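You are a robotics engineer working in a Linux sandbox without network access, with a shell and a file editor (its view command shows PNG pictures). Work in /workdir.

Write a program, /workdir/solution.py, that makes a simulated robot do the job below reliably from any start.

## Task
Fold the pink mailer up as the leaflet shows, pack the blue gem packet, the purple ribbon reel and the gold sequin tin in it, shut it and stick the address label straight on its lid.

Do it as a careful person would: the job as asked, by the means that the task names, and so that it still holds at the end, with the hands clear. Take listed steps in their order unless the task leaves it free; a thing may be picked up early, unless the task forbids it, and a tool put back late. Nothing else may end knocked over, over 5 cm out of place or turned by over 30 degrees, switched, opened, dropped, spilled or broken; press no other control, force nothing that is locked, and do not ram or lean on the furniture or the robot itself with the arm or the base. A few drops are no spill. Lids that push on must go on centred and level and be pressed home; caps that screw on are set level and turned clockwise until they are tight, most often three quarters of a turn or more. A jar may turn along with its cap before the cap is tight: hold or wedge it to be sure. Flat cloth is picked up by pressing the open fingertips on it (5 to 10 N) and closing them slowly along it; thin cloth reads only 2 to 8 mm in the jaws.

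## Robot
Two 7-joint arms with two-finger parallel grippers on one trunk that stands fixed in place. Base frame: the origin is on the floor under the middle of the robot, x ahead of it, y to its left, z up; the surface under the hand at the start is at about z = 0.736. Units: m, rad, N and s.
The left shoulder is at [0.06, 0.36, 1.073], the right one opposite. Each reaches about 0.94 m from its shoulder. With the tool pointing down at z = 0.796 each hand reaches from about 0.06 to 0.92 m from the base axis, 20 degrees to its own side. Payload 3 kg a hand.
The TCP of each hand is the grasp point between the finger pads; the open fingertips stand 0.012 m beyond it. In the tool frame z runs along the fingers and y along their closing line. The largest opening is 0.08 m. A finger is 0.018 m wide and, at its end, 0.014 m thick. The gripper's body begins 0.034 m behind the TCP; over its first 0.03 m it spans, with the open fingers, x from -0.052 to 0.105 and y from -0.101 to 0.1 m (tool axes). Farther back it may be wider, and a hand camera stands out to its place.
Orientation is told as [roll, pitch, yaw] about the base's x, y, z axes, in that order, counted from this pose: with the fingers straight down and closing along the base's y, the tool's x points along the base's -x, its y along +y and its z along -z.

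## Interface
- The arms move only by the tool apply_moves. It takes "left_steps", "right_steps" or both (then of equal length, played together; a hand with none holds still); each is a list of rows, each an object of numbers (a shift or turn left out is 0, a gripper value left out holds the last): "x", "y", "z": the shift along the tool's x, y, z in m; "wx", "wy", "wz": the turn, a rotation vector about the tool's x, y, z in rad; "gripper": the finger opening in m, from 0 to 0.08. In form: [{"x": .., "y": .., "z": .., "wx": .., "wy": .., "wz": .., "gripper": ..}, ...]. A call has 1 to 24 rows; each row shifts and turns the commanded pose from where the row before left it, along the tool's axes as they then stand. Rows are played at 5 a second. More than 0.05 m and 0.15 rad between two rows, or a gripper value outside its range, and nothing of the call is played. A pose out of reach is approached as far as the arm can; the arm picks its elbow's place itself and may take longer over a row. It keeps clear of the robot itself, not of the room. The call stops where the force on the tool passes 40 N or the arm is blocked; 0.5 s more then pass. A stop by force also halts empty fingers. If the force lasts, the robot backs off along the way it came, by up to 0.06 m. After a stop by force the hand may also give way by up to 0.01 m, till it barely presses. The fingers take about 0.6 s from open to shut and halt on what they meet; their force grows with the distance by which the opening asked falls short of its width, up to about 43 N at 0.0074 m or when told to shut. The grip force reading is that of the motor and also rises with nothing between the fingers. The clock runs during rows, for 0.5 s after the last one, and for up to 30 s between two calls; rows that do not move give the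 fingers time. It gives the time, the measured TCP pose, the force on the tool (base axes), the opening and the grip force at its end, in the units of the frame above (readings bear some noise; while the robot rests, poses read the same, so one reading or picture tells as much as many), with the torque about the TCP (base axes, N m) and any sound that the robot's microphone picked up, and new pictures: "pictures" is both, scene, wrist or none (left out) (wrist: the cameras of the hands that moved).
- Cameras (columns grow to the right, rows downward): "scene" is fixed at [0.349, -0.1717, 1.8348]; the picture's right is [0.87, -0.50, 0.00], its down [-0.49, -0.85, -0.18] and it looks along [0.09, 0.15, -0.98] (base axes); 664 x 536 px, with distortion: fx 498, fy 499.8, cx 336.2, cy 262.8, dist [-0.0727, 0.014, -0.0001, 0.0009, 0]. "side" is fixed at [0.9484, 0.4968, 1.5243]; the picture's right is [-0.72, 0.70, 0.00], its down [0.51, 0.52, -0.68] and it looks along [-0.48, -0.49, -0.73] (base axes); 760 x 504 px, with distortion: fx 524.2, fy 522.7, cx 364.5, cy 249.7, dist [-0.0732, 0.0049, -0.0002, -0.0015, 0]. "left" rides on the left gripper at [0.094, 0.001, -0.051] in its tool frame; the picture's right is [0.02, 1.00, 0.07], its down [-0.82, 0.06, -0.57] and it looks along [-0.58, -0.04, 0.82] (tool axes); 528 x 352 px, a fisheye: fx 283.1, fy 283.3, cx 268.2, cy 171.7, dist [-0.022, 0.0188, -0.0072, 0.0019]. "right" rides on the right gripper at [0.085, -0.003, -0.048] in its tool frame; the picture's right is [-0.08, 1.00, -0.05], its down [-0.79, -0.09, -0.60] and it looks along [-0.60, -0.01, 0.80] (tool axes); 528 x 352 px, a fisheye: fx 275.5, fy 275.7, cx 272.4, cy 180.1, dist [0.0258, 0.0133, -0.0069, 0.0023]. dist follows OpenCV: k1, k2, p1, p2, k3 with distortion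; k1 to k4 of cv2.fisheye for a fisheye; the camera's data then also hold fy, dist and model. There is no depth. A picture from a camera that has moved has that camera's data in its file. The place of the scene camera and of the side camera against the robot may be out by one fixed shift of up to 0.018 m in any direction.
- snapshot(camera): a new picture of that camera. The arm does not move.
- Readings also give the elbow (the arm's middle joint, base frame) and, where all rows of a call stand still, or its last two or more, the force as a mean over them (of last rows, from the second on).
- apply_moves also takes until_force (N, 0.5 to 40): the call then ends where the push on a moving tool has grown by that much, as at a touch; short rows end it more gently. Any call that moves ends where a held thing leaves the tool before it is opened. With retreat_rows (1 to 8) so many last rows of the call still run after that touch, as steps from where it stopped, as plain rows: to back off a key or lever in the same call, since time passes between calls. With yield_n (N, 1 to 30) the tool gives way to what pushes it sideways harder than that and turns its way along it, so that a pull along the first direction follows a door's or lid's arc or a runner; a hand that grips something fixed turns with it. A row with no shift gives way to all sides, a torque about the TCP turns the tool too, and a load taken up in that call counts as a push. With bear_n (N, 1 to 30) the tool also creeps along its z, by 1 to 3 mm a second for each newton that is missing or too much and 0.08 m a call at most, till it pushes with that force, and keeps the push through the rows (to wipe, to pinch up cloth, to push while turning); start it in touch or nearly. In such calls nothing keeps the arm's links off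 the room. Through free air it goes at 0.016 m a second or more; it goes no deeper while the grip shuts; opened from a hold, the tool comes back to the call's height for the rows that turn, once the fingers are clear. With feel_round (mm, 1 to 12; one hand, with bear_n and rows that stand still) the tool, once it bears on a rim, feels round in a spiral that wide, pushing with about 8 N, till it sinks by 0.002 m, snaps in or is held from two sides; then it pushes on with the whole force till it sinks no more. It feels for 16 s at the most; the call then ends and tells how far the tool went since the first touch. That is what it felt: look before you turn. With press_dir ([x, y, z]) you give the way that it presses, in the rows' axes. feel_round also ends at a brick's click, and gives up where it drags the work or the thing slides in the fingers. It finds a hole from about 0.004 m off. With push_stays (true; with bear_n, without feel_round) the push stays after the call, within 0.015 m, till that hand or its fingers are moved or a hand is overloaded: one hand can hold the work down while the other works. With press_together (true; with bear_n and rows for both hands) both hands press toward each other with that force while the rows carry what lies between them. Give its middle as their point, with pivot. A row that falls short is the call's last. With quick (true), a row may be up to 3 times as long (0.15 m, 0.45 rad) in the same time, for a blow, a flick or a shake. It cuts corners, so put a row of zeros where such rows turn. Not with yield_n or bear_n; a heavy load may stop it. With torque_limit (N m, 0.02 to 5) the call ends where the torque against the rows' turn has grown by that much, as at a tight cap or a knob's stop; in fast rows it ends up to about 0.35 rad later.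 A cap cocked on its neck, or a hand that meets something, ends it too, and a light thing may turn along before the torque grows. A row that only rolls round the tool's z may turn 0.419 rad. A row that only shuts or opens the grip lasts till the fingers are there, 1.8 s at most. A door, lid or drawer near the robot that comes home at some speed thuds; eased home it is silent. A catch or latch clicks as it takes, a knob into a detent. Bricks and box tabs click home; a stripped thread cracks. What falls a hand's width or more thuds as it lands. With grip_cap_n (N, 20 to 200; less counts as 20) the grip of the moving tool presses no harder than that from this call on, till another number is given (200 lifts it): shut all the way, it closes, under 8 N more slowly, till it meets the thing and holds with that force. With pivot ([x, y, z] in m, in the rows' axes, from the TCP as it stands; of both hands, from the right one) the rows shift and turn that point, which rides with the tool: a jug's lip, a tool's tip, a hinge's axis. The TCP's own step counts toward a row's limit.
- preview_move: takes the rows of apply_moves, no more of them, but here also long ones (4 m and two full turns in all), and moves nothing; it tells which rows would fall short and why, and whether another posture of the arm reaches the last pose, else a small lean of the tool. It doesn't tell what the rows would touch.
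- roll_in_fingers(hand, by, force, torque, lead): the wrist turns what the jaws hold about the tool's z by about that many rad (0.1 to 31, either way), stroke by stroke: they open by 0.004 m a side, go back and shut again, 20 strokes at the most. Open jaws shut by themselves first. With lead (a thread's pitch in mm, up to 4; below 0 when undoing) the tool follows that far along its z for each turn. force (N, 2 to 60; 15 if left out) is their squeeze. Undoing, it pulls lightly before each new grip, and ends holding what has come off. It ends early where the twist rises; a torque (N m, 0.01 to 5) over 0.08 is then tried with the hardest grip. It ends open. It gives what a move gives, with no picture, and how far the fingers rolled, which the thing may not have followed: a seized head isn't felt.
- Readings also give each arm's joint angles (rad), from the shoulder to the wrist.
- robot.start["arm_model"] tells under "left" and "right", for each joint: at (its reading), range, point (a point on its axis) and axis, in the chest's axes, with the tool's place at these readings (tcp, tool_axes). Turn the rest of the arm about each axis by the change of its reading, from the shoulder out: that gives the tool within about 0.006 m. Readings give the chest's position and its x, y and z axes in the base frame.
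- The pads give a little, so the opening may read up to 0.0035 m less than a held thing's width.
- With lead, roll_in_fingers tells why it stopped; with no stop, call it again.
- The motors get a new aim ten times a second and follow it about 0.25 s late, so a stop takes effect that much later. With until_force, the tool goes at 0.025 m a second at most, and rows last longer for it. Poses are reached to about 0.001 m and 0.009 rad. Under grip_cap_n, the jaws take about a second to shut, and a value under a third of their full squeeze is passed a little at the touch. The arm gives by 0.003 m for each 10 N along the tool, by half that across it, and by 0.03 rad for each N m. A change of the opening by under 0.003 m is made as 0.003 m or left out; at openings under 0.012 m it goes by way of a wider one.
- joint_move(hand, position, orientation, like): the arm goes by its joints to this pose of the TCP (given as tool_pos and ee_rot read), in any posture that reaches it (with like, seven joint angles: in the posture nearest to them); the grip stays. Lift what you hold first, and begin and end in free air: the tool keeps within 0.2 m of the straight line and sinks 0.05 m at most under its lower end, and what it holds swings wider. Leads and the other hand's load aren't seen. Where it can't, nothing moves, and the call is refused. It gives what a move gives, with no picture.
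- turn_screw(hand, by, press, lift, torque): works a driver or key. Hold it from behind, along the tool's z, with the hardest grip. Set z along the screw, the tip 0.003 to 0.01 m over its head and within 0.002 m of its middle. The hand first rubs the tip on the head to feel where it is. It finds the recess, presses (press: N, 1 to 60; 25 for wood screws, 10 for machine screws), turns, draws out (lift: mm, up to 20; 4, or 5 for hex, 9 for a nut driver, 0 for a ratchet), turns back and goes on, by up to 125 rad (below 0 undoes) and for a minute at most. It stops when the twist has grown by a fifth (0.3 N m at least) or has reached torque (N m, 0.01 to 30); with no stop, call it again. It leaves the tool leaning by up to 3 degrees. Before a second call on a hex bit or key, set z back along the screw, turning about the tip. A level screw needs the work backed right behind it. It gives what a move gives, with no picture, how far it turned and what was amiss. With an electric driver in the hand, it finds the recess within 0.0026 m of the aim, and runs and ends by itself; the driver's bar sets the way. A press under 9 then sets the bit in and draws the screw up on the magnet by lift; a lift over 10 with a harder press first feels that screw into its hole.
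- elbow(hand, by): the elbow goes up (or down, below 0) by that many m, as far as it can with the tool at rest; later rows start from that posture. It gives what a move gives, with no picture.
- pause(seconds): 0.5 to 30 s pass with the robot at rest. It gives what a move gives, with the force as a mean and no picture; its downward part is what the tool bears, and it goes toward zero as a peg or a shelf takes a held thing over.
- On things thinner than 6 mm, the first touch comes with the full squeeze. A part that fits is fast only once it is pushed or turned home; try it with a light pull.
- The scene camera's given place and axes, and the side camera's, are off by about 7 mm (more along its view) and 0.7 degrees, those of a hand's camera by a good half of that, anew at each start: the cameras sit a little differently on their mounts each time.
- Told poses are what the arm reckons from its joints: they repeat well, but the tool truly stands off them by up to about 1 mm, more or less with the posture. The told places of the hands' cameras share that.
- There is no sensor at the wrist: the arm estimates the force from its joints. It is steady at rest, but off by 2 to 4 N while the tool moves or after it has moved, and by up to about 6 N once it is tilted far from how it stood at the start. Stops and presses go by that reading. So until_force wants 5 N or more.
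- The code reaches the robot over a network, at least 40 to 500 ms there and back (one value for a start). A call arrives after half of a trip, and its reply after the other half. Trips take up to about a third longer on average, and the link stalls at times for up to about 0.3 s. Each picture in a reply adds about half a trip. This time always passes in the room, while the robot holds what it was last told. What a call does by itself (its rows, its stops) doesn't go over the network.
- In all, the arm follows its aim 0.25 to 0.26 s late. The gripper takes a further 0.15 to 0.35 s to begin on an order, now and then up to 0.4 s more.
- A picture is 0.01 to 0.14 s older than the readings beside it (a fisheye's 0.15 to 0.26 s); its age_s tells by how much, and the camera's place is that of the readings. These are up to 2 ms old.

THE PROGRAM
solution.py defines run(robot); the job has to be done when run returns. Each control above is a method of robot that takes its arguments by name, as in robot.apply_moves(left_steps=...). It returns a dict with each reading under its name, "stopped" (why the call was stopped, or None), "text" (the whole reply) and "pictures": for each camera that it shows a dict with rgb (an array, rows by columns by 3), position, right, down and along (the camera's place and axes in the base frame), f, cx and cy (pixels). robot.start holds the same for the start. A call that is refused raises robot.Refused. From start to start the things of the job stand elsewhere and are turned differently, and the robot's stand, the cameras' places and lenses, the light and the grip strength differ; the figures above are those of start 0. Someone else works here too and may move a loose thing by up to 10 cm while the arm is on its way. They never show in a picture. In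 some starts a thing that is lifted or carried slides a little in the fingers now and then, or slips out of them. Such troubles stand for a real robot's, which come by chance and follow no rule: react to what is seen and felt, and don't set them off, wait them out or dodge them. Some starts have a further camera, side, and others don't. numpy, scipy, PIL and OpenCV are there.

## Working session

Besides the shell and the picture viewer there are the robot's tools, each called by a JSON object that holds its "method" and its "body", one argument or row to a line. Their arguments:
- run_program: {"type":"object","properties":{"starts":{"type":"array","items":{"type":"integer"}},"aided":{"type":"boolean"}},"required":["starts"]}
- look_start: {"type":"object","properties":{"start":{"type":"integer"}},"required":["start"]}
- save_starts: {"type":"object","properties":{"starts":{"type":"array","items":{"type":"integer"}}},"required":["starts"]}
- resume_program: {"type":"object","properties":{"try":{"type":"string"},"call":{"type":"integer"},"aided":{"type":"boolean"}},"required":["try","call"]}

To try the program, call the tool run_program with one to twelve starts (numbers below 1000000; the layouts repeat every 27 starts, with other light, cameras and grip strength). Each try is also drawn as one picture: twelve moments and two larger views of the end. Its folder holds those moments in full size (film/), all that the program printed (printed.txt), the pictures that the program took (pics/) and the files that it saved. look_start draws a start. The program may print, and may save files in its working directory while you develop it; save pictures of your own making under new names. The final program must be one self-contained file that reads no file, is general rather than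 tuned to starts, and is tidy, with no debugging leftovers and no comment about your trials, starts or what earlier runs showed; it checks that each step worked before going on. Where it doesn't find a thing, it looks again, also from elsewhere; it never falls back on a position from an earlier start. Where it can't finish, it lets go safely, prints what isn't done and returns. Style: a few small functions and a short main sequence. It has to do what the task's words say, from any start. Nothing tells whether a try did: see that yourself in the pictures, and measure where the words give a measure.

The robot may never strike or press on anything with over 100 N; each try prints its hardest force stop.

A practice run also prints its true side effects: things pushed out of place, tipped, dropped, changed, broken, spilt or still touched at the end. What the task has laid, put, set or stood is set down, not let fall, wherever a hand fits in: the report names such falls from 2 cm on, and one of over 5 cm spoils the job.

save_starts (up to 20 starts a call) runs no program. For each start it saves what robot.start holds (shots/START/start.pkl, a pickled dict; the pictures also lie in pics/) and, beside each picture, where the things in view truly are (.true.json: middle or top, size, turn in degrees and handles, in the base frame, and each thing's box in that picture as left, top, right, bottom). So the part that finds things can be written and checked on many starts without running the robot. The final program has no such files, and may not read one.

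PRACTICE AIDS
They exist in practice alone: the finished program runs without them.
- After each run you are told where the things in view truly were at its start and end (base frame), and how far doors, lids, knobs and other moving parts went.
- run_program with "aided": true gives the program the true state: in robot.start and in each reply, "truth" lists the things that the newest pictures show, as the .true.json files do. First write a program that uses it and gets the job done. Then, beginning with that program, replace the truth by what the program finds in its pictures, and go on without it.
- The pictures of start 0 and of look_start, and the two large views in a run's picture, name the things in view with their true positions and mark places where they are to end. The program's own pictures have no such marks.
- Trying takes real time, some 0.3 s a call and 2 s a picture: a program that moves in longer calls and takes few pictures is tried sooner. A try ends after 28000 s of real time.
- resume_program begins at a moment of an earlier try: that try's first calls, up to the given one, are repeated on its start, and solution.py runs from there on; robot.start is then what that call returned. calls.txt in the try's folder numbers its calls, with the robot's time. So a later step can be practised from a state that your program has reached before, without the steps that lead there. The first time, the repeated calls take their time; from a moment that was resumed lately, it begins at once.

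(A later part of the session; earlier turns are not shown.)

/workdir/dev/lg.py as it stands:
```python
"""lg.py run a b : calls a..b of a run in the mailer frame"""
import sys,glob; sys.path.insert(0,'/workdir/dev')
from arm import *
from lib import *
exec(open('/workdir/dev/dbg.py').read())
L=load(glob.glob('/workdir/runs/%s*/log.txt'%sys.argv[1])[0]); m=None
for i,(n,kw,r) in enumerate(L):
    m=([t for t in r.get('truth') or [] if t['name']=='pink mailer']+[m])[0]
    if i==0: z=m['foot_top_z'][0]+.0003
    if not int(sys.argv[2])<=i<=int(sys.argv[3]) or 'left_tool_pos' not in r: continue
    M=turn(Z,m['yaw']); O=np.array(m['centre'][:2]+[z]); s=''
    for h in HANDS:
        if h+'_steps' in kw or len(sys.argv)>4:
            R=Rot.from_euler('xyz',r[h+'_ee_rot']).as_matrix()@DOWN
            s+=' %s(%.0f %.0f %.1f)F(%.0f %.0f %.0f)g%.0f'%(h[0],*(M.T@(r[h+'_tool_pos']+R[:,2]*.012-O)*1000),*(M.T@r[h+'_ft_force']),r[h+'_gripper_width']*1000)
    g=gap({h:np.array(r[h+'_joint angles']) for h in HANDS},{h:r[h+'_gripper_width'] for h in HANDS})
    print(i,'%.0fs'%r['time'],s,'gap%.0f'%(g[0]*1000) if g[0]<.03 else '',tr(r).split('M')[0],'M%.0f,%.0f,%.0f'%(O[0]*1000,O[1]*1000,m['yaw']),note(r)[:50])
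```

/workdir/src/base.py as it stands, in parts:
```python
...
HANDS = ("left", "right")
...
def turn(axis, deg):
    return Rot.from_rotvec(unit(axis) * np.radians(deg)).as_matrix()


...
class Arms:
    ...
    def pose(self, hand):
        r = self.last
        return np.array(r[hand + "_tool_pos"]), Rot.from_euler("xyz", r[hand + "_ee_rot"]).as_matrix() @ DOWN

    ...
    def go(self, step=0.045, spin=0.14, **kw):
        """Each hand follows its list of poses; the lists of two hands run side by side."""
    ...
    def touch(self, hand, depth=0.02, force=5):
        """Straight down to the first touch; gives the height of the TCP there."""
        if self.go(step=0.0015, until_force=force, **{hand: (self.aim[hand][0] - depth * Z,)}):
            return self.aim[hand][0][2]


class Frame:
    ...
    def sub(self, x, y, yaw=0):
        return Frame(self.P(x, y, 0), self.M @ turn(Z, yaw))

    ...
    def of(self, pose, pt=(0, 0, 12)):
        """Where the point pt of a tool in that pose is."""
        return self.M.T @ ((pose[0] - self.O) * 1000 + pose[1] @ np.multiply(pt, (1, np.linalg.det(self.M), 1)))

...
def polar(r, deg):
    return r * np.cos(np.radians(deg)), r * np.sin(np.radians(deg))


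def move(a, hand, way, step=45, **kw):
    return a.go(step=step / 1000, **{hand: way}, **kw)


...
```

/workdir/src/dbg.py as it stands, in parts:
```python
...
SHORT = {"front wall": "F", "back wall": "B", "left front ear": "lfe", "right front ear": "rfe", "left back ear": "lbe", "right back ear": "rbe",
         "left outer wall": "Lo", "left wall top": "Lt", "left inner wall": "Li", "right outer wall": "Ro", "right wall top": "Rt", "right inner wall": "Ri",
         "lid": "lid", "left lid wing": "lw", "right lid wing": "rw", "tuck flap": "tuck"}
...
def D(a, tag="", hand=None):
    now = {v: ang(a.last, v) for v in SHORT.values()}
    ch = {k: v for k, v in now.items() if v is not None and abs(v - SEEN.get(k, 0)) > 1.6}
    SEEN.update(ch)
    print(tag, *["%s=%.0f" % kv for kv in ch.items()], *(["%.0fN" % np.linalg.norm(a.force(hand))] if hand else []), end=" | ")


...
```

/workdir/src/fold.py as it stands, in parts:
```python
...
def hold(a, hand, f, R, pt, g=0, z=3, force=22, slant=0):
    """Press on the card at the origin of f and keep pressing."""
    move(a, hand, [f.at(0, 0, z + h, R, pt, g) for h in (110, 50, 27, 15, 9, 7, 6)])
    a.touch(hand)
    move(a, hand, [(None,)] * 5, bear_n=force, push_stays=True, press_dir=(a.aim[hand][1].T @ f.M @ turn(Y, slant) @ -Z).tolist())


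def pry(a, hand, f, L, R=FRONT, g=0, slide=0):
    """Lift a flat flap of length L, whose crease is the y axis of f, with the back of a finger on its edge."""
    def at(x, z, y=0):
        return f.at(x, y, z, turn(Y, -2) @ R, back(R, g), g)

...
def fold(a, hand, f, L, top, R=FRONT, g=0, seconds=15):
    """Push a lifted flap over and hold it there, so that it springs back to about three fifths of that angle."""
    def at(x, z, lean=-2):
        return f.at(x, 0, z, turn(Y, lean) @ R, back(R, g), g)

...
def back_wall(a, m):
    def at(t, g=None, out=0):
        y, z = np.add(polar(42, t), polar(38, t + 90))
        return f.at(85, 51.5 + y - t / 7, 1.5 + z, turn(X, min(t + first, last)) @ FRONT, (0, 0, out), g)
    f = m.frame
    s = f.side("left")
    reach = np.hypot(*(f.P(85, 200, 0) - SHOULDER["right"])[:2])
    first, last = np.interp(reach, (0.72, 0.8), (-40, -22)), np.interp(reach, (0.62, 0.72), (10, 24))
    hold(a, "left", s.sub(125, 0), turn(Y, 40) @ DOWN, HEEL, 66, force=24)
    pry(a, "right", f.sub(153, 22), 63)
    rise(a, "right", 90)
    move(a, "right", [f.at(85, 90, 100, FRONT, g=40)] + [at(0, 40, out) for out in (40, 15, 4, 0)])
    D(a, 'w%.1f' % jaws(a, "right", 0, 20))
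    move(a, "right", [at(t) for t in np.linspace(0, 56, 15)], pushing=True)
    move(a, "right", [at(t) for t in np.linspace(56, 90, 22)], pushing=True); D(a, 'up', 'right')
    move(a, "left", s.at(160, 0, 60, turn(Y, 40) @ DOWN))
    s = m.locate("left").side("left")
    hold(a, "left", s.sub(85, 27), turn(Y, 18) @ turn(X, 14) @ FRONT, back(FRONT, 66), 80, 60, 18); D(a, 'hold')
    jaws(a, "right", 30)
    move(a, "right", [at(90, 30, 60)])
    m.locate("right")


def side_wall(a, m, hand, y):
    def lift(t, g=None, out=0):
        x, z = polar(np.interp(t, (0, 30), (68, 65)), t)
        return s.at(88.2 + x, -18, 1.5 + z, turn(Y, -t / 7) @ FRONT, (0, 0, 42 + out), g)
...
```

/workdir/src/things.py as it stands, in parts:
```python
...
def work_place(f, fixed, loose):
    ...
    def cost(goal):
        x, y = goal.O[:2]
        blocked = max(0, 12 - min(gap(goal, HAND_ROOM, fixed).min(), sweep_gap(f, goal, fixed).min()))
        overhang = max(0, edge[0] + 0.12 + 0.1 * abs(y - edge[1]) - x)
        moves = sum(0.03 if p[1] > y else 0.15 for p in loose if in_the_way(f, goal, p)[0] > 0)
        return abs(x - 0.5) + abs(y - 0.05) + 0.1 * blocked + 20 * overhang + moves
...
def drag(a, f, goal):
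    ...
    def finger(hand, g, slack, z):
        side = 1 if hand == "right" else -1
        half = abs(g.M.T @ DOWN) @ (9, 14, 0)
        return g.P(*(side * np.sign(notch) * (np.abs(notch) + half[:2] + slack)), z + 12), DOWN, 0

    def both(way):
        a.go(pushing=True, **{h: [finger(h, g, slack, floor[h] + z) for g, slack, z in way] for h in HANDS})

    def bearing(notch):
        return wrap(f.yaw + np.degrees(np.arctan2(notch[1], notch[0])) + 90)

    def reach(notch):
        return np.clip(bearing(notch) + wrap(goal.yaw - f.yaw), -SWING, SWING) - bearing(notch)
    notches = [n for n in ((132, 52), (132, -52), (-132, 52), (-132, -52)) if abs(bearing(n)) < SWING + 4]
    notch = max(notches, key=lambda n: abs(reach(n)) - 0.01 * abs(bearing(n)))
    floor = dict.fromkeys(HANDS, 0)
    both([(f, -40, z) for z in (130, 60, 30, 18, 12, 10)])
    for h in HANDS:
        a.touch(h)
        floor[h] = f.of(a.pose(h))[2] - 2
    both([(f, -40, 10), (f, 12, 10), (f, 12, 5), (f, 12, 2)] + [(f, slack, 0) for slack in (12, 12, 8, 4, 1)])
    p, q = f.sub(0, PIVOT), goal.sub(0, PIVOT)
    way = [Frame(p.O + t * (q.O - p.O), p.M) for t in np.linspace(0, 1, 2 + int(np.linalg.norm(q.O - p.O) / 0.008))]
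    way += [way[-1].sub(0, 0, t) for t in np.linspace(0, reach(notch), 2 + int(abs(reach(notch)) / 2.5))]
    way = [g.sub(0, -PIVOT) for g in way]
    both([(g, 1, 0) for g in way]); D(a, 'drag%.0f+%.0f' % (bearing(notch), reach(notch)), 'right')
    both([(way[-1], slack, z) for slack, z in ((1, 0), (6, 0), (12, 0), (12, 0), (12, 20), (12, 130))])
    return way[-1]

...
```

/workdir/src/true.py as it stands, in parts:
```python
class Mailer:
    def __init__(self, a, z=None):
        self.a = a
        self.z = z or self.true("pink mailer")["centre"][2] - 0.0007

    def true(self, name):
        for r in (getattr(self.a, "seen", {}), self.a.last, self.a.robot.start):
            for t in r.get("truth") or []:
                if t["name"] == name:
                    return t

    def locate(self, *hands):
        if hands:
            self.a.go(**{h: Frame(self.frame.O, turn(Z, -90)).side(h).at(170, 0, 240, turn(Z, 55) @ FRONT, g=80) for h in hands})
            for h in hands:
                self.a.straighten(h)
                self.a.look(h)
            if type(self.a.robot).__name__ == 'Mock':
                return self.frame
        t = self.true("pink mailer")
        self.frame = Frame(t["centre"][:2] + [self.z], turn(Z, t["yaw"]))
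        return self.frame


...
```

```bash
cd /workdir && python - <<'EOF'
s=open('src/things.py').read()
s=s.replace('''    both([(f, -40, z) for z in (130, 60, 30, 18, 12, 10)])
    for h in HANDS:
        a.touch(h)
        floor[h] = f.of(a.pose(h))[2] - 2
    both([(f, -40, 10), (f, 12, 10), (f, 12, 5), (f, 12, 2)] + ''','''    both([(f, 12, 130), (f, 12, 60)])
    for h in HANDS:
        move(a, h, [finger(h, f, (-15, -35), z) for z in (60, 30, 18, 12, 10)])
        a.touch(h)
        floor[h] = f.of(a.pose(h))[2] - 2
        move(a, h, [finger(h, f, slack, floor[h] + 10) for slack in ((-15, -35), 12)], 15)
    both([(f, 12, 5), (f, 12, 2)] + ''')
open('src/things.py','w').write(s)
EOF
./mk base fold things true dbg t2; echo 2 10 25 9 6 23 | BRIEF=1 xargs -P2 -n1 python dev/mock.py 2>&1 | sed 's/np.float64//g' | cut -c1-260; python dev/mock.py 25; SHOW=room python dev/mock.py 25 | tail -14
```

```text
[0.48   0.06   0.7353] [0.46 0.3 ]>[0.48 0.39] [0.534 0.005] -2 [0.48 0.06] -90 ['10'] []
[0.45   0.045  0.7453] [0.56 0.22]>[0.63 0.33] [0.52 0.12]>[0.69 0.3 ] [0.504 0.1  ] -178 [0.45  0.045] -90 ['2'] [('', -0.54)] room: SHORT10@51;
[0.55   0.03   0.7423] [0.69 0.15]>[0.69 0.35] [0.55 0.03] -90 ['25'] []
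[0.56   0.09   0.7343] [0.58 0.23]>[0.59 0.42] [0.48 0.35]>[0.49 0.42] [ 0.49 -0.17]>[ 0.5  -0.24] [0.56 0.09] -90 ['9'] []
[0.5    0.045  0.7433] [0.64 0.3 ]>[0.67 0.34] [0.5   0.045] -90 ['6'] []
[0.5    0.075  0.7483] [0.68 0.34]>[0.7  0.37] [0.54 0.38]>[0.54 0.41] [0.5   0.075] -90 ['23'] []
[0.55   0.03   0.7423] [0.69 0.15]>[0.69 0.35] [0.55 0.03] -90              gap  171 (8, 5)@7 joint (0.63, 'r4', 10) low 307 ymin -0.49 leaflet 0.00
room         gap   74 (6, 5)@27 joint (0.56, 'r4', 37) low  44 ymin -0.49 leaflet 0.14
25 ('l', [-0.11, -0.23, 0.11, 2.4, 0.03, 0.97, -0.02]) err 0
26 ('l', [0.43, 0.67, 0.36, 1.86, -0.36, 0.68, 0.99]) ('r', [-0.0, 0.73, -0.0, 1.69, 0.0, 0.72, -0.01]) err 0
27 ('l', [0.53, 0.88, 0.32, 1.63, -0.39, 0.7, 1.05]) err 0
29 ('l', [0.46, 0.78, 0.32, 1.82, -0.4, 0.6, 1.02]) err 0
30 ('r', [0.07, 0.82, 0.0, 1.67, -0.01, 0.65, 0.08]) err 0
32 ('r', [-0.0, 0.84, 0.0, 1.65, -0.0, 0.65, -0.0]) err 0
33 ('l', [0.48, 0.84, 0.31, 1.75, -0.4, 0.62, 1.03]) ('r', [0.02, 0.85, 0.0, 1.67, -0.0, 0.63, 0.02]) err 0
34 ('l', [0.25, 0.57, 0.27, 2.29, -0.46, 0.33, 0.92]) ('r', [0.27, 0.82, 0.01, 1.73, -0.01, 0.6, 0.29]) err 0
35 ('l', [0.02, 0.62, 0.28, 2.18, -0.44, 0.39, 0.66]) ('r', [0.4, 0.55, 0.01, 2.28, -0.02, 0.31, 0.43]) err 0
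36 ('l', [-0.0, 0.69, 0.29, 2.04, -0.42, 0.47, 0.6]) ('r', [0.5, 0.51, 0.01, 2.37, -0.02, 0.26, 0.53]) err 0
37 ('l', [-0.13, 0.42, 0.43, 2.07, -0.27, 0.7, 0.48]) ('r', [0.48, 0.13, 0.02, 2.48, -0.01, 0.54, 0.51]) err 0
38 ('l', [-0.35, 0.0, 0.67, 2.28, -0.0, 0.86, -0.64]) ('r', [0.39, 0.06, 0.04, 2.21, -0.0, 0.88, -0.54]) err 0
[0.55 0.03] -90              gap  171 (8, 5)@7 joint (0.63, 'r4', 10) low 307 ymin -0.49 leaflet 0.00
room         gap   74 (6, 5)@27 joint (0.56, 'r4', 37) low  44 ymin -0.49 leaflet 0.14
```

```bash
cd /workdir && SHOW=room python dev/mock.py 2 | grep -E "^(4[4-9]|5[0-3]) " ; ./mk base fold things true dbg t1
```

```text
44 ('r', [0.09, 0.58, 0.01, 2.15, -0.01, 0.42, 0.11]) err 0
46 ('r', [-0.0, 0.6, 0.01, 2.11, -0.01, 0.42, 0.01]) err 0
47 ('l', [0.51, 0.72, 0.43, 2.03, -0.59, 0.52, 1.36]) ('r', [0.02, 0.62, 0.01, 2.13, -0.01, 0.4, 0.04]) err 0
48 ('l', [0.24, 0.5, 0.36, 2.46, -0.68, 0.27, 1.22]) ('r', [0.32, 0.69, 0.01, 1.97, -0.02, 0.48, 0.34]) err 0
49 ('l', [0.09, 0.38, 0.2, 2.71, -0.83, 0.1, 1.11]) ('r', [0.54, 0.89, 0.02, 1.57, -0.03, 0.68, 0.58]) err 0
50 ('l', [0.21, 0.37, 0.18, 2.72, -0.85, 0.08, 1.23]) ('r', [0.57, 0.94, 0.02, 1.47, -0.03, 0.73, 0.61]) err 0
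51 ('l', [-0.23, -0.32, 0.93, 2.88, 0.54, 0.52, 0.2]) ('r', [0.55, 0.71, 0.03, 1.51, -0.02, 0.92, 0.58]) err 10
52 ('l', [-0.35, -0.21, 0.55, 2.48, 0.15, 0.85, -0.87]) ('r', [0.39, 0.04, 0.19, 2.23, -0.01, 0.88, -0.37]) err 0
```

{"method": "run_program", "body": {
  "starts": [10],
  "aided": true
}}

```text
start 10: the program ran to its end; ended at 107 s after 48 calls; force stops 1, the hardest at 40 N; side effects: none; picture: runs/066_start10/film.png
truly, at the start (base frame, m): pink mailer middle [0.619, -0.013, 0.736], turned 63.0 degrees; blue gem packet middle [0.46, 0.301, 0.742], turned 180.0 degrees; pink mailer inside top [0.616, -0.011, 0.738], turned 63.0 degrees; purple ribbon reel middle [0.699, 0.274, 0.742], turned -104.0 degrees; gold sequin tin middle [0.539, -0.262, 0.742], turned -31.0 degrees; address label middle [0.578, -0.371, 0.81], turned -83.0 degrees; label feeder middle [0.626, -0.365, 0.772], turned -83.0 degrees; pink mailer left front ear middle [0.643, -0.145, 0.736], turned to -0.0 degrees (shut 90.0, open 0.0); pink mailer left inner wall middle [0.536, -0.179, 0.736], turned to -0.0 degrees (shut 90.0, open 0.0); pink mailer left wall top middle [0.551, -0.15, 0.736], turned to -0.0 degrees (shut 90.0, open 0.0); pink mailer left outer wall middle [0.566, -0.12, 0.736], turned to -0.0 degrees (shut 90.0, open 0.0); pink mailer right lid wing middle [0.519, 0.149, 0.736], turned to 0.0 degrees (shut 90.0, open 0.0); pink mailer front wall middle [0.692, -0.05, 0.736], turned to 0.0 degrees (shut 90.0, open 0.0); pink mailer right back ear middle [0.596, 0.119, 0.736], turned to 0.0 degrees (shut 90.0, open 0.0); pink mailer tuck flap middle [0.406, 0.094, 0.736], turned to -0.0 degrees (shut 90.0, open 0.0); pink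 mailer left back ear middle [0.499, -0.073, 0.736], turned to 0.0 degrees (shut 90.0, open 0.0)
truly, at the end (base frame, m): pink mailer middle [0.498, 0.019, 0.736], turned -42.0 degrees; blue gem packet middle [0.476, 0.39, 0.742], turned 180.0 degrees; pink mailer inside top [0.501, 0.022, 0.738], turned -42.0 degrees; purple ribbon reel middle [0.699, 0.274, 0.742], turned -104.0 degrees; gold sequin tin middle [0.539, -0.262, 0.742], turned -31.0 degrees; address label middle [0.578, -0.371, 0.81], turned -83.0 degrees; pink mailer right front ear middle [0.524, -0.113, 0.736], turned to 0.4 degrees (shut 90.0, open 0.0); pink mailer left back ear middle [0.473, 0.151, 0.736], turned to 0.1 degrees (shut 90.0, open 0.0); pink mailer left wall top middle [0.385, 0.122, 0.736], turned to 0.2 degrees (shut 90.0, open 0.0); pink mailer right wall top middle [0.612, -0.083, 0.736], turned to 0.1 degrees (shut 90.0, open 0.0); pink mailer right outer wall middle [0.586, -0.061, 0.736], turned to 0.0 degrees (shut 90.0, open 0.0); pink mailer left outer wall middle [0.41, 0.099, 0.736], turned to -0.0 degrees (shut 90.0, open 0.0); pink mailer left inner wall middle [0.361, 0.144, 0.736], turned to -0.0 degrees (shut 90.0, open 0.0); pink mailer right inner wall middle [0.636, -0.106, 0.736], turned to 0.1 degrees (shut 90.0, open 0.0); pink mailer left lid wing middle [0.534, 0.206, 0.736], turned to 0.0 degrees (shut 90.0, open 0.0); pink mailer front wall middle [0.443, -0.041, 0.736], turned to 0.0 degrees (shut 90.0, open 0.0)
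truly, parts that move: pink mailer left front ear turns from 90 (shut) to 0 (open) degrees: -0 at the start, -0 to -0 on the way, 0 at the end; pink mailer left inner wall turns from 90 (shut) to 0 (open) degrees: -0 at the start, -0 to -0 on the way, -0 at the end; pink mailer left wall top turns from 90 (shut) to 0 (open) degrees: -0 at the start, -0 to 0.2 on the way, 0.2 at the end; pink mailer left outer wall turns from 90 (shut) to 0 (open) degrees: -0 at the start, -2.8 to -0 on the way, -0 at the end; pink mailer right lid wing turns from 90 (shut) to 0 (open) degrees: 0 at the start, 0 to 0 on the way, 0 at the end; pink mailer front wall turns from 90 (shut) to 0 (open) degrees: 0 at the start, 0 to 0.1 on the way, 0 at the end; pink mailer right back ear turns from 90 (shut) to 0 (open) degrees: 0 at the start, 0 to 0.2 on the way, 0.2 at the end; pink mailer tuck flap turns from 90 (shut) to 0 (open) degrees: -0 at the start, -0 to -0 on the way, 0 at the end

# room @11 [0.619, -0.013] 63.0: [0.48   0.06   0.7353] | [0.46 0.3 ]>[0.48 0.39] | gem packet w45.2/47.0 18N | down3.7 | drag-5+-65 1N | [0.533 0.005] -1 | [! stopped in row 22 (left hand): the force on the tool passed its limit at 40 N (the readings are from after the]
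```

```bash
cd /workdir && python dev/lg.py 066 28 49
```

```text
28 55s  l(160 79 10.7)F(-1 0 -0)g0    M620,-13,63 
29 57s  r(-134 -31 9.7)F(0 1 -0)g0    M620,-13,63 
30 60s  r(-134 -31 2.2)F(2 1 0)g0    M620,-13,63 
31 62s  r(-160 -77 10.8)F(0 1 -0)g0    M620,-13,63 
32 64s  l(149 68 0.9)F(0 2 0)g0 r(-150 -67 0.5)F(-1 -0 0)g0    M619,-13,63 
33 70s  l(147 68 1.1)F(1 2 1)g0 r(-151 -67 -0.5)F(-1 1 -1)g0    M562,12,29 
34 73s  l(143 66 1.1)F(-0 1 0)g0 r(-143 -66 -1.0)F(1 1 -0)g0  Lo=-1  M533,5,-1 
35 76s  l(154 76 131.4)F(-1 1 1)g0 r(-155 -77 129.6)F(-0 -1 -0)g0  Lo=-1  M533,5,-1 
36 78s  l(-3 170 241.0)F(0 -0 1)g80 r(2 -169 240.4)F(-1 1 -0)g80    M533,5,-1 
37 80s     M533,5,-1 
40 85s  l(-154 79 59.8)F(-0 -0 1)g0 r(153 -78 59.3)F(1 -0 0)g0  Lo=-1  M533,5,-1 
41 87s  l(-127 32 10.4)F(-1 0 0)g0  Lo=-1  M533,5,-1 
42 90s  l(-126 32 2.2)F(-0 1 2)g0  Lo=-3  M533,5,-1 
43 92s  l(-153 78 9.7)F(-1 -0 0)g0  Lo=-1  M533,5,-1 
44 94s  r(126 -31 9.5)F(-1 0 1)g0  Lo=-1  M533,5,-1 
45 97s  r(127 -31 2.2)F(0 1 1)g0  Lo=-1  M533,5,-1 
46 99s  r(152 -78 10.5)F(-1 1 1)g0  Lo=-1  M533,5,-1 
47 101s  l(-143 67 0.0)F(-0 0 0)g0 r(142 -67 -0.4)F(-0 -1 -0)g0  Lo=-1  M533,5,-1 
48 106s  l(-151 73 0.5)F(-2 -1 1)g6 r(148 -72 0.4)F(-0 -1 0)g0  rfe=1  M499,18,-42 stopped in row 22 (left hand): the force on the to
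```

View /workdir/runs/066_start10/film.png

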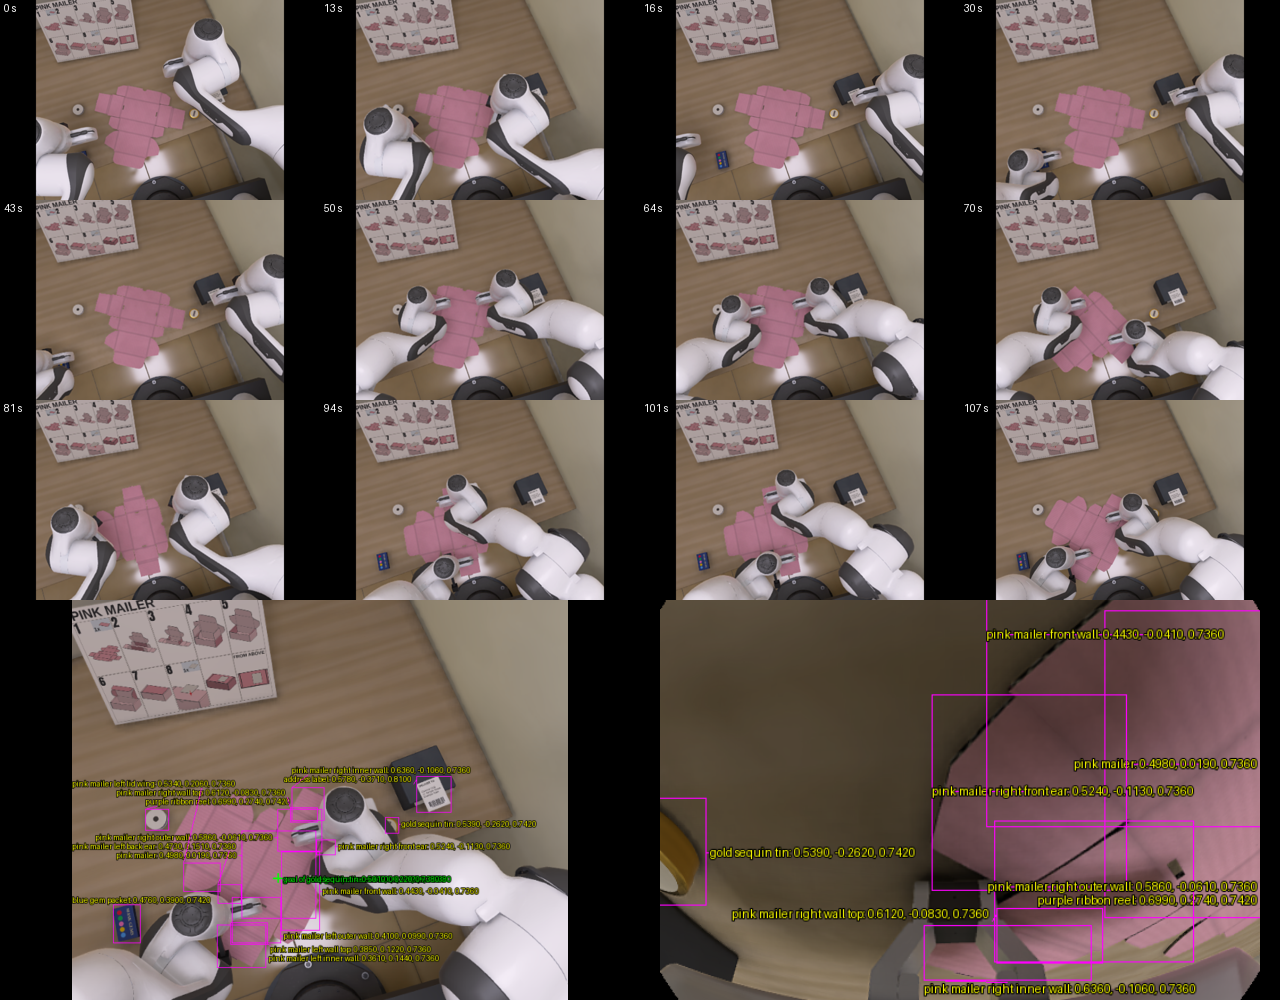

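```bash
cd /workdir
python - <<'EOF'
s=open('src/things.py').read()
s=s.replace('''        a.go(pushing=True, **{h: [finger(h, g, slack, floor[h] + z) for g, slack, z in way] for h in HANDS})
''','''        for i in range(0, len(way), 8):
            a.go(**{h: [finger(h, g, slack, floor[h] + z) for g, slack, z in way[i:i + 8]] for h in HANDS})
''')
s=s.replace("floor[h] = f.of(a.pose(h))[2] - 2","floor[h] = f.of(a.pose(h))[2] - 1.3")
s=s.replace("overhang = max(0, edge[0] + 0.12 + 0.1 * abs(y - edge[1]) - x)","overhang = max(0, edge[0] + 0.12 + 0.1 * abs(y - edge[1]) - x, fixed[:, 0].max() - 0.38 - x)")
open('src/things.py','w').write(s)
EOF
./mk base fold things true dbg t1
```

```text
(no output)
```

{"method": "run_program", "body": {
  "starts": [10],
  "aided": true
}}

```text
start 10: the program crashed; ended at 707 s after 248 calls; force stops 0; side effects: kit box left back ear is still touched; kit box right side is still touched; kit box right inner is still touched; kit box right roll is still touched; picture: runs/067_start10/film.png
truly, at the start (base frame, m): pink mailer middle [0.619, -0.013, 0.736], turned 63.0 degrees; blue gem packet middle [0.46, 0.301, 0.742], turned 180.0 degrees; pink mailer inside top [0.616, -0.011, 0.738], turned 63.0 degrees; purple ribbon reel middle [0.699, 0.274, 0.742], turned -104.0 degrees; gold sequin tin middle [0.539, -0.262, 0.742], turned -31.0 degrees; address label middle [0.578, -0.371, 0.81], turned -83.0 degrees; label feeder middle [0.626, -0.365, 0.772], turned -83.0 degrees; pink mailer left front ear middle [0.643, -0.145, 0.736], turned to -0.0 degrees (shut 90.0, open 0.0); pink mailer left inner wall middle [0.536, -0.179, 0.736], turned to -0.0 degrees (shut 90.0, open 0.0); pink mailer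 left wall top middle [0.551, -0.15, 0.736], turned to -0.0 degrees (shut 90.0, open 0.0); pink mailer left outer wall middle [0.566, -0.12, 0.736], turned to -0.0 degrees (shut 90.0, open 0.0); pink mailer right lid wing middle [0.519, 0.149, 0.736], turned to 0.0 degrees (shut 90.0, open 0.0); pink mailer front wall middle [0.692, -0.05, 0.736], turned to 0.0 degrees (shut 90.0, open 0.0); pink mailer right back ear middle [0.596, 0.119, 0.736], turned to 0.0 degrees (shut 90.0, open 0.0); pink mailer tuck flap middle [0.406, 0.094, 0.736], turned to -0.0 degrees (shut 90.0, open 0.0); pink mailer left back ear middle [0.499, -0.073, 0.736], turned to 0.0 degrees (shut 90.0, open 0.0)
truly, at the end (base frame, m): pink mailer middle [0.562, 0.063, 0.736], turned -93.0 degrees; blue gem packet middle [0.476, 0.389, 0.742], turned 180.0 degrees; pink mailer inside top [0.566, 0.063, 0.738], turned -93.0 degrees; purple ribbon reel middle [0.737, 0.319, 0.742], turned -104.0 degrees; gold sequin tin middle [0.539, -0.262, 0.742], turned -31.0 degrees; address label middle [0.578, -0.371, 0.81], turned -83.0 degrees; pink mailer right outer wall middle [0.557, -0.025, 0.767], turned to 90.1 degrees (shut 90.0, open 0.0); pink mailer right inner wall middle [0.557, -0.019, 0.77], turned to 113.5 degrees (shut 90.0, open 0.0); pink mailer right front ear middle [0.525, -0.02, 0.768], turned to 89.6 degrees (shut 90.0, open 0.0); pink mailer right wall top middle [0.557, -0.022, 0.799], turned to 66.4 degrees (shut 90.0, open 0.0); pink mailer right back ear middle [0.591, -0.024, 0.769], turned to 89.6 degrees (shut 90.0, open 0.0); pink mailer left back ear middle [0.601, 0.146, 0.769], turned to 89.1 degrees (shut 90.0, open 0.0); pink mailer left outer wall middle [0.569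, 0.182, 0.736], turned to 0.1 degrees (shut 90.0, open 0.0); pink mailer left wall top middle [0.571, 0.216, 0.736], turned to 0.3 degrees (shut 90.0, open 0.0); pink mailer left front ear middle [0.535, 0.15, 0.768], turned to 88.5 degrees (shut 90.0, open 0.0); pink mailer left inner wall middle [0.573, 0.248, 0.737], turned to -0.0 degrees (shut 90.0, open 0.0)
truly, parts that move: pink mailer left front ear turns from 90 (shut) to 0 (open) degrees: -0 at the start, -54.8 to 149 on the way, 88.5 at the end; pink mailer left inner wall turns from 90 (shut) to 0 (open) degrees: -0 at the start, -0 to -0 on the way, -0 at the end; pink mailer left wall top turns from 90 (shut) to 0 (open) degrees: -0 at the start, -0 to 0.3 on the way, 0.3 at the end; pink mailer left outer wall turns from 90 (shut) to 0 (open) degrees: -0 at the start, -0 to 0.9 on the way, 0.1 at the end; pink mailer right lid wing turns from 90 (shut) to 0 (open) degrees: 0 at the start, 0 to 0.1 on the way, 0.1 at the end; pink mailer front wall turns from 90 (shut) to 0 (open) degrees: 0 at the start, 0 to 153.8 on the way, 83.3 at the end; pink mailer right back ear turns from 90 (shut) to 0 (open) degrees: 0 at the start, 0 to 147.3 on the way, 89.6 at the end; pink mailer tuck flap turns from 90 (shut) to 0 (open) degrees: -0 at the start, -0 to 0.1 on the way, 0.1 at the end

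# room @11 [0.619, -0.013] 63.0: [0.56   0.06   0.7353] | [0.46 0.3 ]>[0.48 0.39] | gem packet w45.2/47.0 18N | down4.4 | [0.7  0.27]>[0.74 0.32] | ribbon reel w49.6/51.0 18N | down3.9 | drag-5+-65 2N | [0.614 0.004] -2 | drag66+-88 1N | [0.559 0.06 ] -89 | 
# F @75 [0.559, 0.06] -89.0: pry-0.9 e0 F=25 | pry-0.9 e3 F=49 |  F=22 | fold F=149 lfe=-32 rfe=-32 16N | > F=92 lfe=-30 | 
# ears R @101 [0.563, 0.059] -89.0: pry-1.2 e0 rbe=25 | pry-1.2 e2 rbe=50 |  rbe=22 | fold rbe=147 2N | > rbe=88 | sweep F=85 rfe=152 | > rfe=90 | 
# ears L @132 [0.565, 0.063] -90.0: pry-0.4 e0 lbe=24 | pry-0.4 e1 lbe=49 |  lbe=22 | fold lbe=150 3N | > lbe=89 | sweep lfe=149 | > lfe=89 | 
# B @162 [0.566, 0.058] -89.0: pry-1.0 e0 F=83 Rt=14 Ri=14 | pry-1.0 e1 Ri=31 |  Rt=1 Ri=12 | w2.8 rbe=90 | up rbe=88 7N | hold lbe=92 | 
# side R @195 [0.554, 0.061] -92.0: fold lbe=93 Ro=5 Rt=11 Ri=131 3N | > B=80 Ri=73 | w2.8 Ro=1 Rt=3 Ri=85 | up Ro=85 Rt=-2 Ri=20 3N | rest Ro=47 Ri=44 | 
# roll R @212 [0.555, 0.062] -93.0: in rbe=90 Ro=90 Rt=5 Ri=90 | down Rt=8 Ri=117 4N | [! left tool] [! left tool] [! left tool] w8.8 lbe=96 Rt=59 Ri=121 2N | g12.0 z19.4 Rt=65 Ri=111 24N | g9.2 z19.3 Ri=113 27N | g11.2 z19.3 lbe=94 Ri=112 24N | g9.2 z19.3 Ri=113 22N | g11.2 z19.3 lbe=90 Ri=112 25N | g9.0 z19.2 Ri=114 23N | g10.8 z19.3 22N | g9.0 z19.3 25N | Traceback (most recent call last):
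  File "<frozen runpy>", line 203, in _run_module_as_main
  File "<frozen runpy>", line 88, in _run_code
  File "solution.py", line 789, in run
    fold_up(a, m)
    ~~~~~~~^^^^^^
  File "solution.py", line 375, in fold_up
    S(a, 'roll R'); roll_in(a, m, "right")
                    ~~~~~~~^^^^^^^^^^^^^^^
  File "solution.py", line 342, in roll_in
    ok = lock(a, hand, s); assert ok
                                  ^^
AssertionError
```

```bash
cd /workdir && python dev/lg.py 067 176 236 | cut -c1-210
```

```text
176 499s  r(228 22 -0.2)F(5 -1 3)g0  F=83 lfe=89 lbe=89 Rt=1 Ri=1  M566,58,-89 
177 504s  r(216 21 35.6)F(7 -1 2)g0  F=83 lfe=89 rfe=90 lbe=89 Rt=15 Ri=23  M566,59,-89 
178 506s  r(211 21 41.2)F(6 -0 3)g0  F=83 lfe=89 rfe=90 lbe=89 Rt=14 Ri=31  M567,59,-89 
179 509s  r(243 21 14.8)F(-2 -0 -1)g0  F=83 lfe=89 lbe=89 Rt=1 Ri=12  M567,59,-89 
180 510s  r(243 20 104.1)F(-2 -1 -2)g0  F=83 lfe=89 lbe=89 Rt=1 Ri=12  M567,59,-89 
181 513s  r(86 87 29.4)F(-2 -1 1)g40  lfe=89 lbe=89 rbe=87  M567,59,-89 
182 518s  r(85 87 28.9)F(-2 -2 -1)g3  lfe=89 lbe=89 rbe=90  M567,59,-89 
183 522s  r(86 53 48.1)F(1 8 -1)g3  B=49 lfe=89 rfe=90 lbe=89 rbe=88 Lo=1  M560,58,-91 
184 527s  r(87 22 35.4)F(5 4 3)g3  lfe=89 rfe=90 lbe=89 rbe=88 Rt=1  M557,58,-92 
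185 528s  l(-157 2 50.7)F(1 1 -2)g66  lfe=89 rfe=90 lbe=89 rbe=87 Rt=1  M555,61,-92 
186 533s  l(-167 5 240.0)F(-1 -1 0)g80  F=83 B=80 rfe=90 rbe=87 Rt=1 Ri=12  M555,61,-92 
187 535s   F=83 B=80 rfe=90 rbe=87 Rt=1 Ri=12  M555,61,-92 
189 540s  l(-129 28 51.2)F(-0 -1 0)g80  lfe=89 rfe=90 lbe=89 rbe=87 Rt=1  M554,61,-92 
190 542s  l(-129 29 44.6)F(-0 -1 2)g80  lfe=89 rfe=90 lbe=91 rbe=87 Rt=1  M554,61,-92 
191 544s  l(-129 30 40.7)F(0 -3 16)g80  lfe=89 rfe=90 lbe=92 rbe=87 Rt=1  M554,61,-92 
192 547s  r(88 22 35.1)F(1 -0 -1)g30  lfe=89 rfe=90 lbe=91 rbe=86 Rt=1  M554,61,-92 
193 549s  r(88 -3 87.3)F(-1 -1 -1)g30  lfe=89 rfe=90 lbe=91 rbe=86  M554,61,-92 
194 552s  r(169 7 239.4)F(-0 -1 -2)g80  F=83 B=80 lfe=89 lbe=92  M554,61,-92 
196 555s  r(245 26 49.8)F(0 1 0)g0  B=80 lfe=89 lbe=92 Rt=1 Ri=12  M555,61,-92 
197 558s  r(242 25 2.4)F(-2 -1 -1)g0  B=80 lfe=89 lbe=92 Rt=1 Ri=12  M555,61,-92 
198 564s  r(219 25 29.3)F(1 -1 -1)g0  lfe=89 lbe=92 rbe=86 Ro=5 Rt=7 Ri=22  M555,61,-92 
199 566s  r(214 25 37.1)F(1 -1 -0)g0  lfe=89 lbe=92 rbe=86 Ro=6 Rt=10 Ri=26  M555,61,-92 
200 572s  r(129 28 32.0)F(2 -2 0)g0  lfe=89 rfe=90 lbe=93 rbe=86 Ro=5 Rt=11 Ri=131  M554,62,-93 
201 574s   lfe=89 rfe=90 lbe=93 rbe=86 Ro=5 Rt=10 Ri=131  M554,62,-93 
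202 577s  r(230 29 129.9)F(-2 -0 -2)g0  B=80 lfe=89 lbe=93 Ri=73  M554,62,-93 
203 579s  r(157 -15 31.3)F(-1 -2 0)g70  lfe=89 rfe=90 lbe=94 Ro=1 Rt=1 Ri=73  M554,62,-93 
204 584s  r(157 -16 31.9)F(-2 1 0)g3  lfe=89 rfe=90 lbe=94 Ro=1 Rt=3 Ri=85  M554,62,-93 
205 590s  r(88 -17 96.7)F(0 2 2)g3 gap27 lfe=89 rfe=90 lbe=95 Lo=1 Ro=85 Rt=-2 Ri=20  M554,62,-93 
206 599s  gap27 lfe=89 rfe=90 lbe=95 Lo=1 Ro=84 Rt=-2 Ri=21  M554,62,-93 
207 601s  r(122 -17 85.3)F(-0 -2 2)g3  lfe=89 rfe=90 lbe=95 Lo=1 Ro=55 Rt=-1 Ri=44  M555,62,-93 
208 605s  r(122 -17 84.9)F(-2 -1 0)g60  lfe=89 rfe=90 lbe=94 Lo=1 Ro=47 Rt=-1 Ri=44  M555,62,-93 
209 607s  r(120 -17 141.1)F(-2 -0 -1)g60  lfe=89 rfe=90 lbe=94 Lo=1 Rt=-1 Ri=44  M555,62,-93 
210 609s  r(170 7 240.7)F(-1 -1 -0)g80  F=83 B=80 lfe=89 lbe=94 Lo=1  M555,62,-93 
211 611s   F=83 B=80 lfe=89 lbe=94 Lo=1  M555,62,-93 
213 615s  r(204 -12 78.3)F(-0 -2 -0)g52  B=80 lfe=89 lbe=94 Lo=1 Ro=47 Rt=-1 Ri=44  M555,62,-93 
214 620s  r(95 -12 66.2)F(-0 -2 1)g52  lfe=89 rfe=90 lbe=94 rbe=88 Lo=1 Ro=80 Rt=5 Ri=88  M555,62,-93 
215 622s  r(93 -12 61.7)F(1 -2 0)g52  lfe=89 rfe=90 lbe=94 rbe=88 Lo=1 Ro=81 Rt=6 Ri=95  M555,62,-93 
216 625s  r(65 -12 59.3)F(1 -2 2)g52  lfe=89 rfe=90 lbe=94 rbe=90 Lo=1 Ro=90 Rt=5 Ri=90  M555,62,-93 
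217 629s  r(65 -12 30.4)F(2 -3 1)g52 gap26 lfe=89 rfe=90 lbe=94 rbe=89 Lo=1 Ro=89 Rt=8 Ri=117  M555,62,-93 
218 630s  r(68 -12 28.1)F(-2 -2 1)g52 gap24 lfe=89 rfe=90 lbe=95 rbe=89 Lo=1 Ro=87 Rt=8 Ri=123  M555,62,-93 
219 633s  r(70 -13 28.1)F(-0 -2 -0)g42 gap24 lfe=89 rfe=90 lbe=95 rbe=89 Lo=1 Ro=88 Rt=8 Ri=128  M555,62,-93 
220 635s  r(73 -11 25.8)F(-2 -0 -1)g42 gap20 lfe=89 rfe=90 lbe=95 rbe=89 Lo=1 Ro=90 Rt=8 Ri=134  M555,62,-93 
221 637s  r(74 -12 25.5)F(-0 -1 -1)g32 gap18 lfe=89 rfe=90 lbe=94 rbe=90 Lo=1 Ro=90 Rt=11 Ri=136  M555,62,-93 
222 639s  r(76 -13 26.2)F(-3 0 -1)g32 gap21 lfe=89 rfe=90 lbe=94 rbe=90 Lo=1 Ro=90 Rt=13 Ri=135  M556,62,-93 stopped in row 2 (right hand): the held thing left
223 642s  r(80 -15 26.4)F(-3 -0 0)g24 gap25 lfe=89 rfe=90 lbe=97 rbe=90 Lo=1 Ro=90 Rt=30 Ri=129  M557,63,-93 stopped in row 4 (right hand): the held thing left
224 644s  r(81 -14 26.3)F(-3 -1 0)g24 gap25 lfe=89 rfe=90 lbe=97 rbe=90 Lo=1 Ro=90 Rt=31 Ri=129  M557,63,-93 
225 646s  r(82 -15 25.9)F(-4 -1 1)g24 gap27 lfe=89 rfe=90 lbe=97 rbe=90 Lo=1 Ro=90 Rt=32 Ri=129  M557,63,-92 
226 648s  r(82 -13 26.0)F(-0 -1 1)g18 gap25 lfe=89 rfe=90 lbe=96 rbe=90 Lo=1 Ro=90 Rt=42 Ri=124  M557,62,-93 stopped in row 4 (right hand): the held thing left
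227 650s  r(82 -13 26.2)F(-1 -0 -0)g17 gap25 lfe=89 rfe=90 lbe=96 rbe=90 Lo=1 Ro=90 Rt=42 Ri=125  M557,62,-93 
228 652s  r(83 -14 26.7)F(-4 0 0)g17 gap28 lfe=89 rfe=90 lbe=96 rbe=90 Lo=1 Ro=90 Rt=43 Ri=126  M557,62,-93 
229 655s  r(84 -15 26.2)F(1 -1 0)g11 gap29 lfe=89 rfe=90 lbe=96 rbe=90 Lo=1 Ro=90 Rt=54 Ri=122  M557,61,-93 
230 658s  r(86 -15 26.3)F(1 -1 0)g9  lfe=89 rfe=90 lbe=96 rbe=90 Lo=1 Ro=90 Rt=59 Ri=121  M558,62,-93 
231 659s  l(-128 23 41.9)F(-1 -0 2)g80 gap28 lfe=89 rfe=90 lbe=96 rbe=90 Lo=1 Ro=90 Rt=59 Ri=120  M558,62,-93 
232 662s  r(84 -15 26.2)F(-1 0 1)g11 gap28 lfe=89 rfe=90 lbe=95 rbe=90 Lo=1 Ro=90 Rt=54 Ri=122  M558,61,-93 
233 664s  r(84 -14 23.1)F(2 -0 4)g11 gap28 lfe=89 rfe=90 lbe=95 rbe=90 Lo=1 Ro=90 Rt=56 Ri=121  M558,61,-93 
234 666s  r(84 -14 19.4)F(7 -6 22)g12 gap27 lfe=89 rfe=90 lbe=95 rbe=90 Lo=1 Ro=90 Rt=65 Ri=111  M558,61,-93 
235 670s  r(85 -15 19.3)F(6 -6 22)g9 gap29 lfe=89 rfe=90 lbe=96 rbe=90 Lo=0 Ro=90 Rt=66 Ri=113  M559,62,-93 
236 672s  r(85 -15 19.3)F(8 -7 25)g9 gap28 lfe=89 rfe=90 lbe=96 rbe=90 Lo=0 Ro=90 Rt=66 Ri=113  M559,62,-93 
```

```bash
cd /workdir
python - <<'EOF'
s=open('src/fold.py').read()
s=s.replace('''    a.touch(hand)
    move(a, hand, [(None,)] * 5, bear_n=force, push_stays=True, press_dir=(a.aim[hand][1].T @ f.M @ turn(Y, slant) @ -Z).tolist())
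''','''    a.touch(hand)
    press(a, hand, force, f.M @ turn(Y, slant) @ -Z)


def press(a, hand, force, way=-Z, shift=0):
    p, R = a.aim[hand]
    move(a, hand, [(p + shift,)] * 5, 2, bear_n=force, push_stays=True, press_dir=(R.T @ way).tolist())
''')
s=s.replace('''    hold(a, "left", s.sub(85, 27), turn(Y, 18)''','''    hold(a, "left", s.sub(85, 25 + polar(59, m.angles["B"])[0]), turn(Y, 18)''')
s=s.replace('''    move(a, "right", [at(90, 30, 60)])
    m.locate("right")
''','''    move(a, "right", [at(90, 30, 60)])
    for _ in range(4):
        f = m.locate("right"); D(a, 'B%.0f' % m.angles["B"])
        if abs(m.angles["B"] - 88) < 2 or type(a.robot).__name__ == 'Mock':
            break
        press(a, "left", 18, shift=f.M @ Y * (m.angles["B"] - 88) * 0.0012)
''')
open('src/fold.py','w').write(s)
s=open('src/true.py').read()
s=s.replace('''        t = self.true("pink mailer")
''','''        self.angles.update({v: self.true("pink mailer " + k)["now"] for k, v in SHORT.items() if self.true("pink mailer " + k)})
        t = self.true("pink mailer")
''').replace("        self.a = a\n        self.z","        self.a, self.angles = a, {'B': 88}\n        self.z")
s=s.replace("            if type(self.a.robot).__name__ == 'Mock':\n                return self.frame","            if type(self.a.robot).__name__ == 'Mock':\n                self.angles['B'] = 88\n                return self.frame")
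open('src/true.py','w').write(s)
EOF
./mk base fold things true dbg t1
```

```text
(no output)
```

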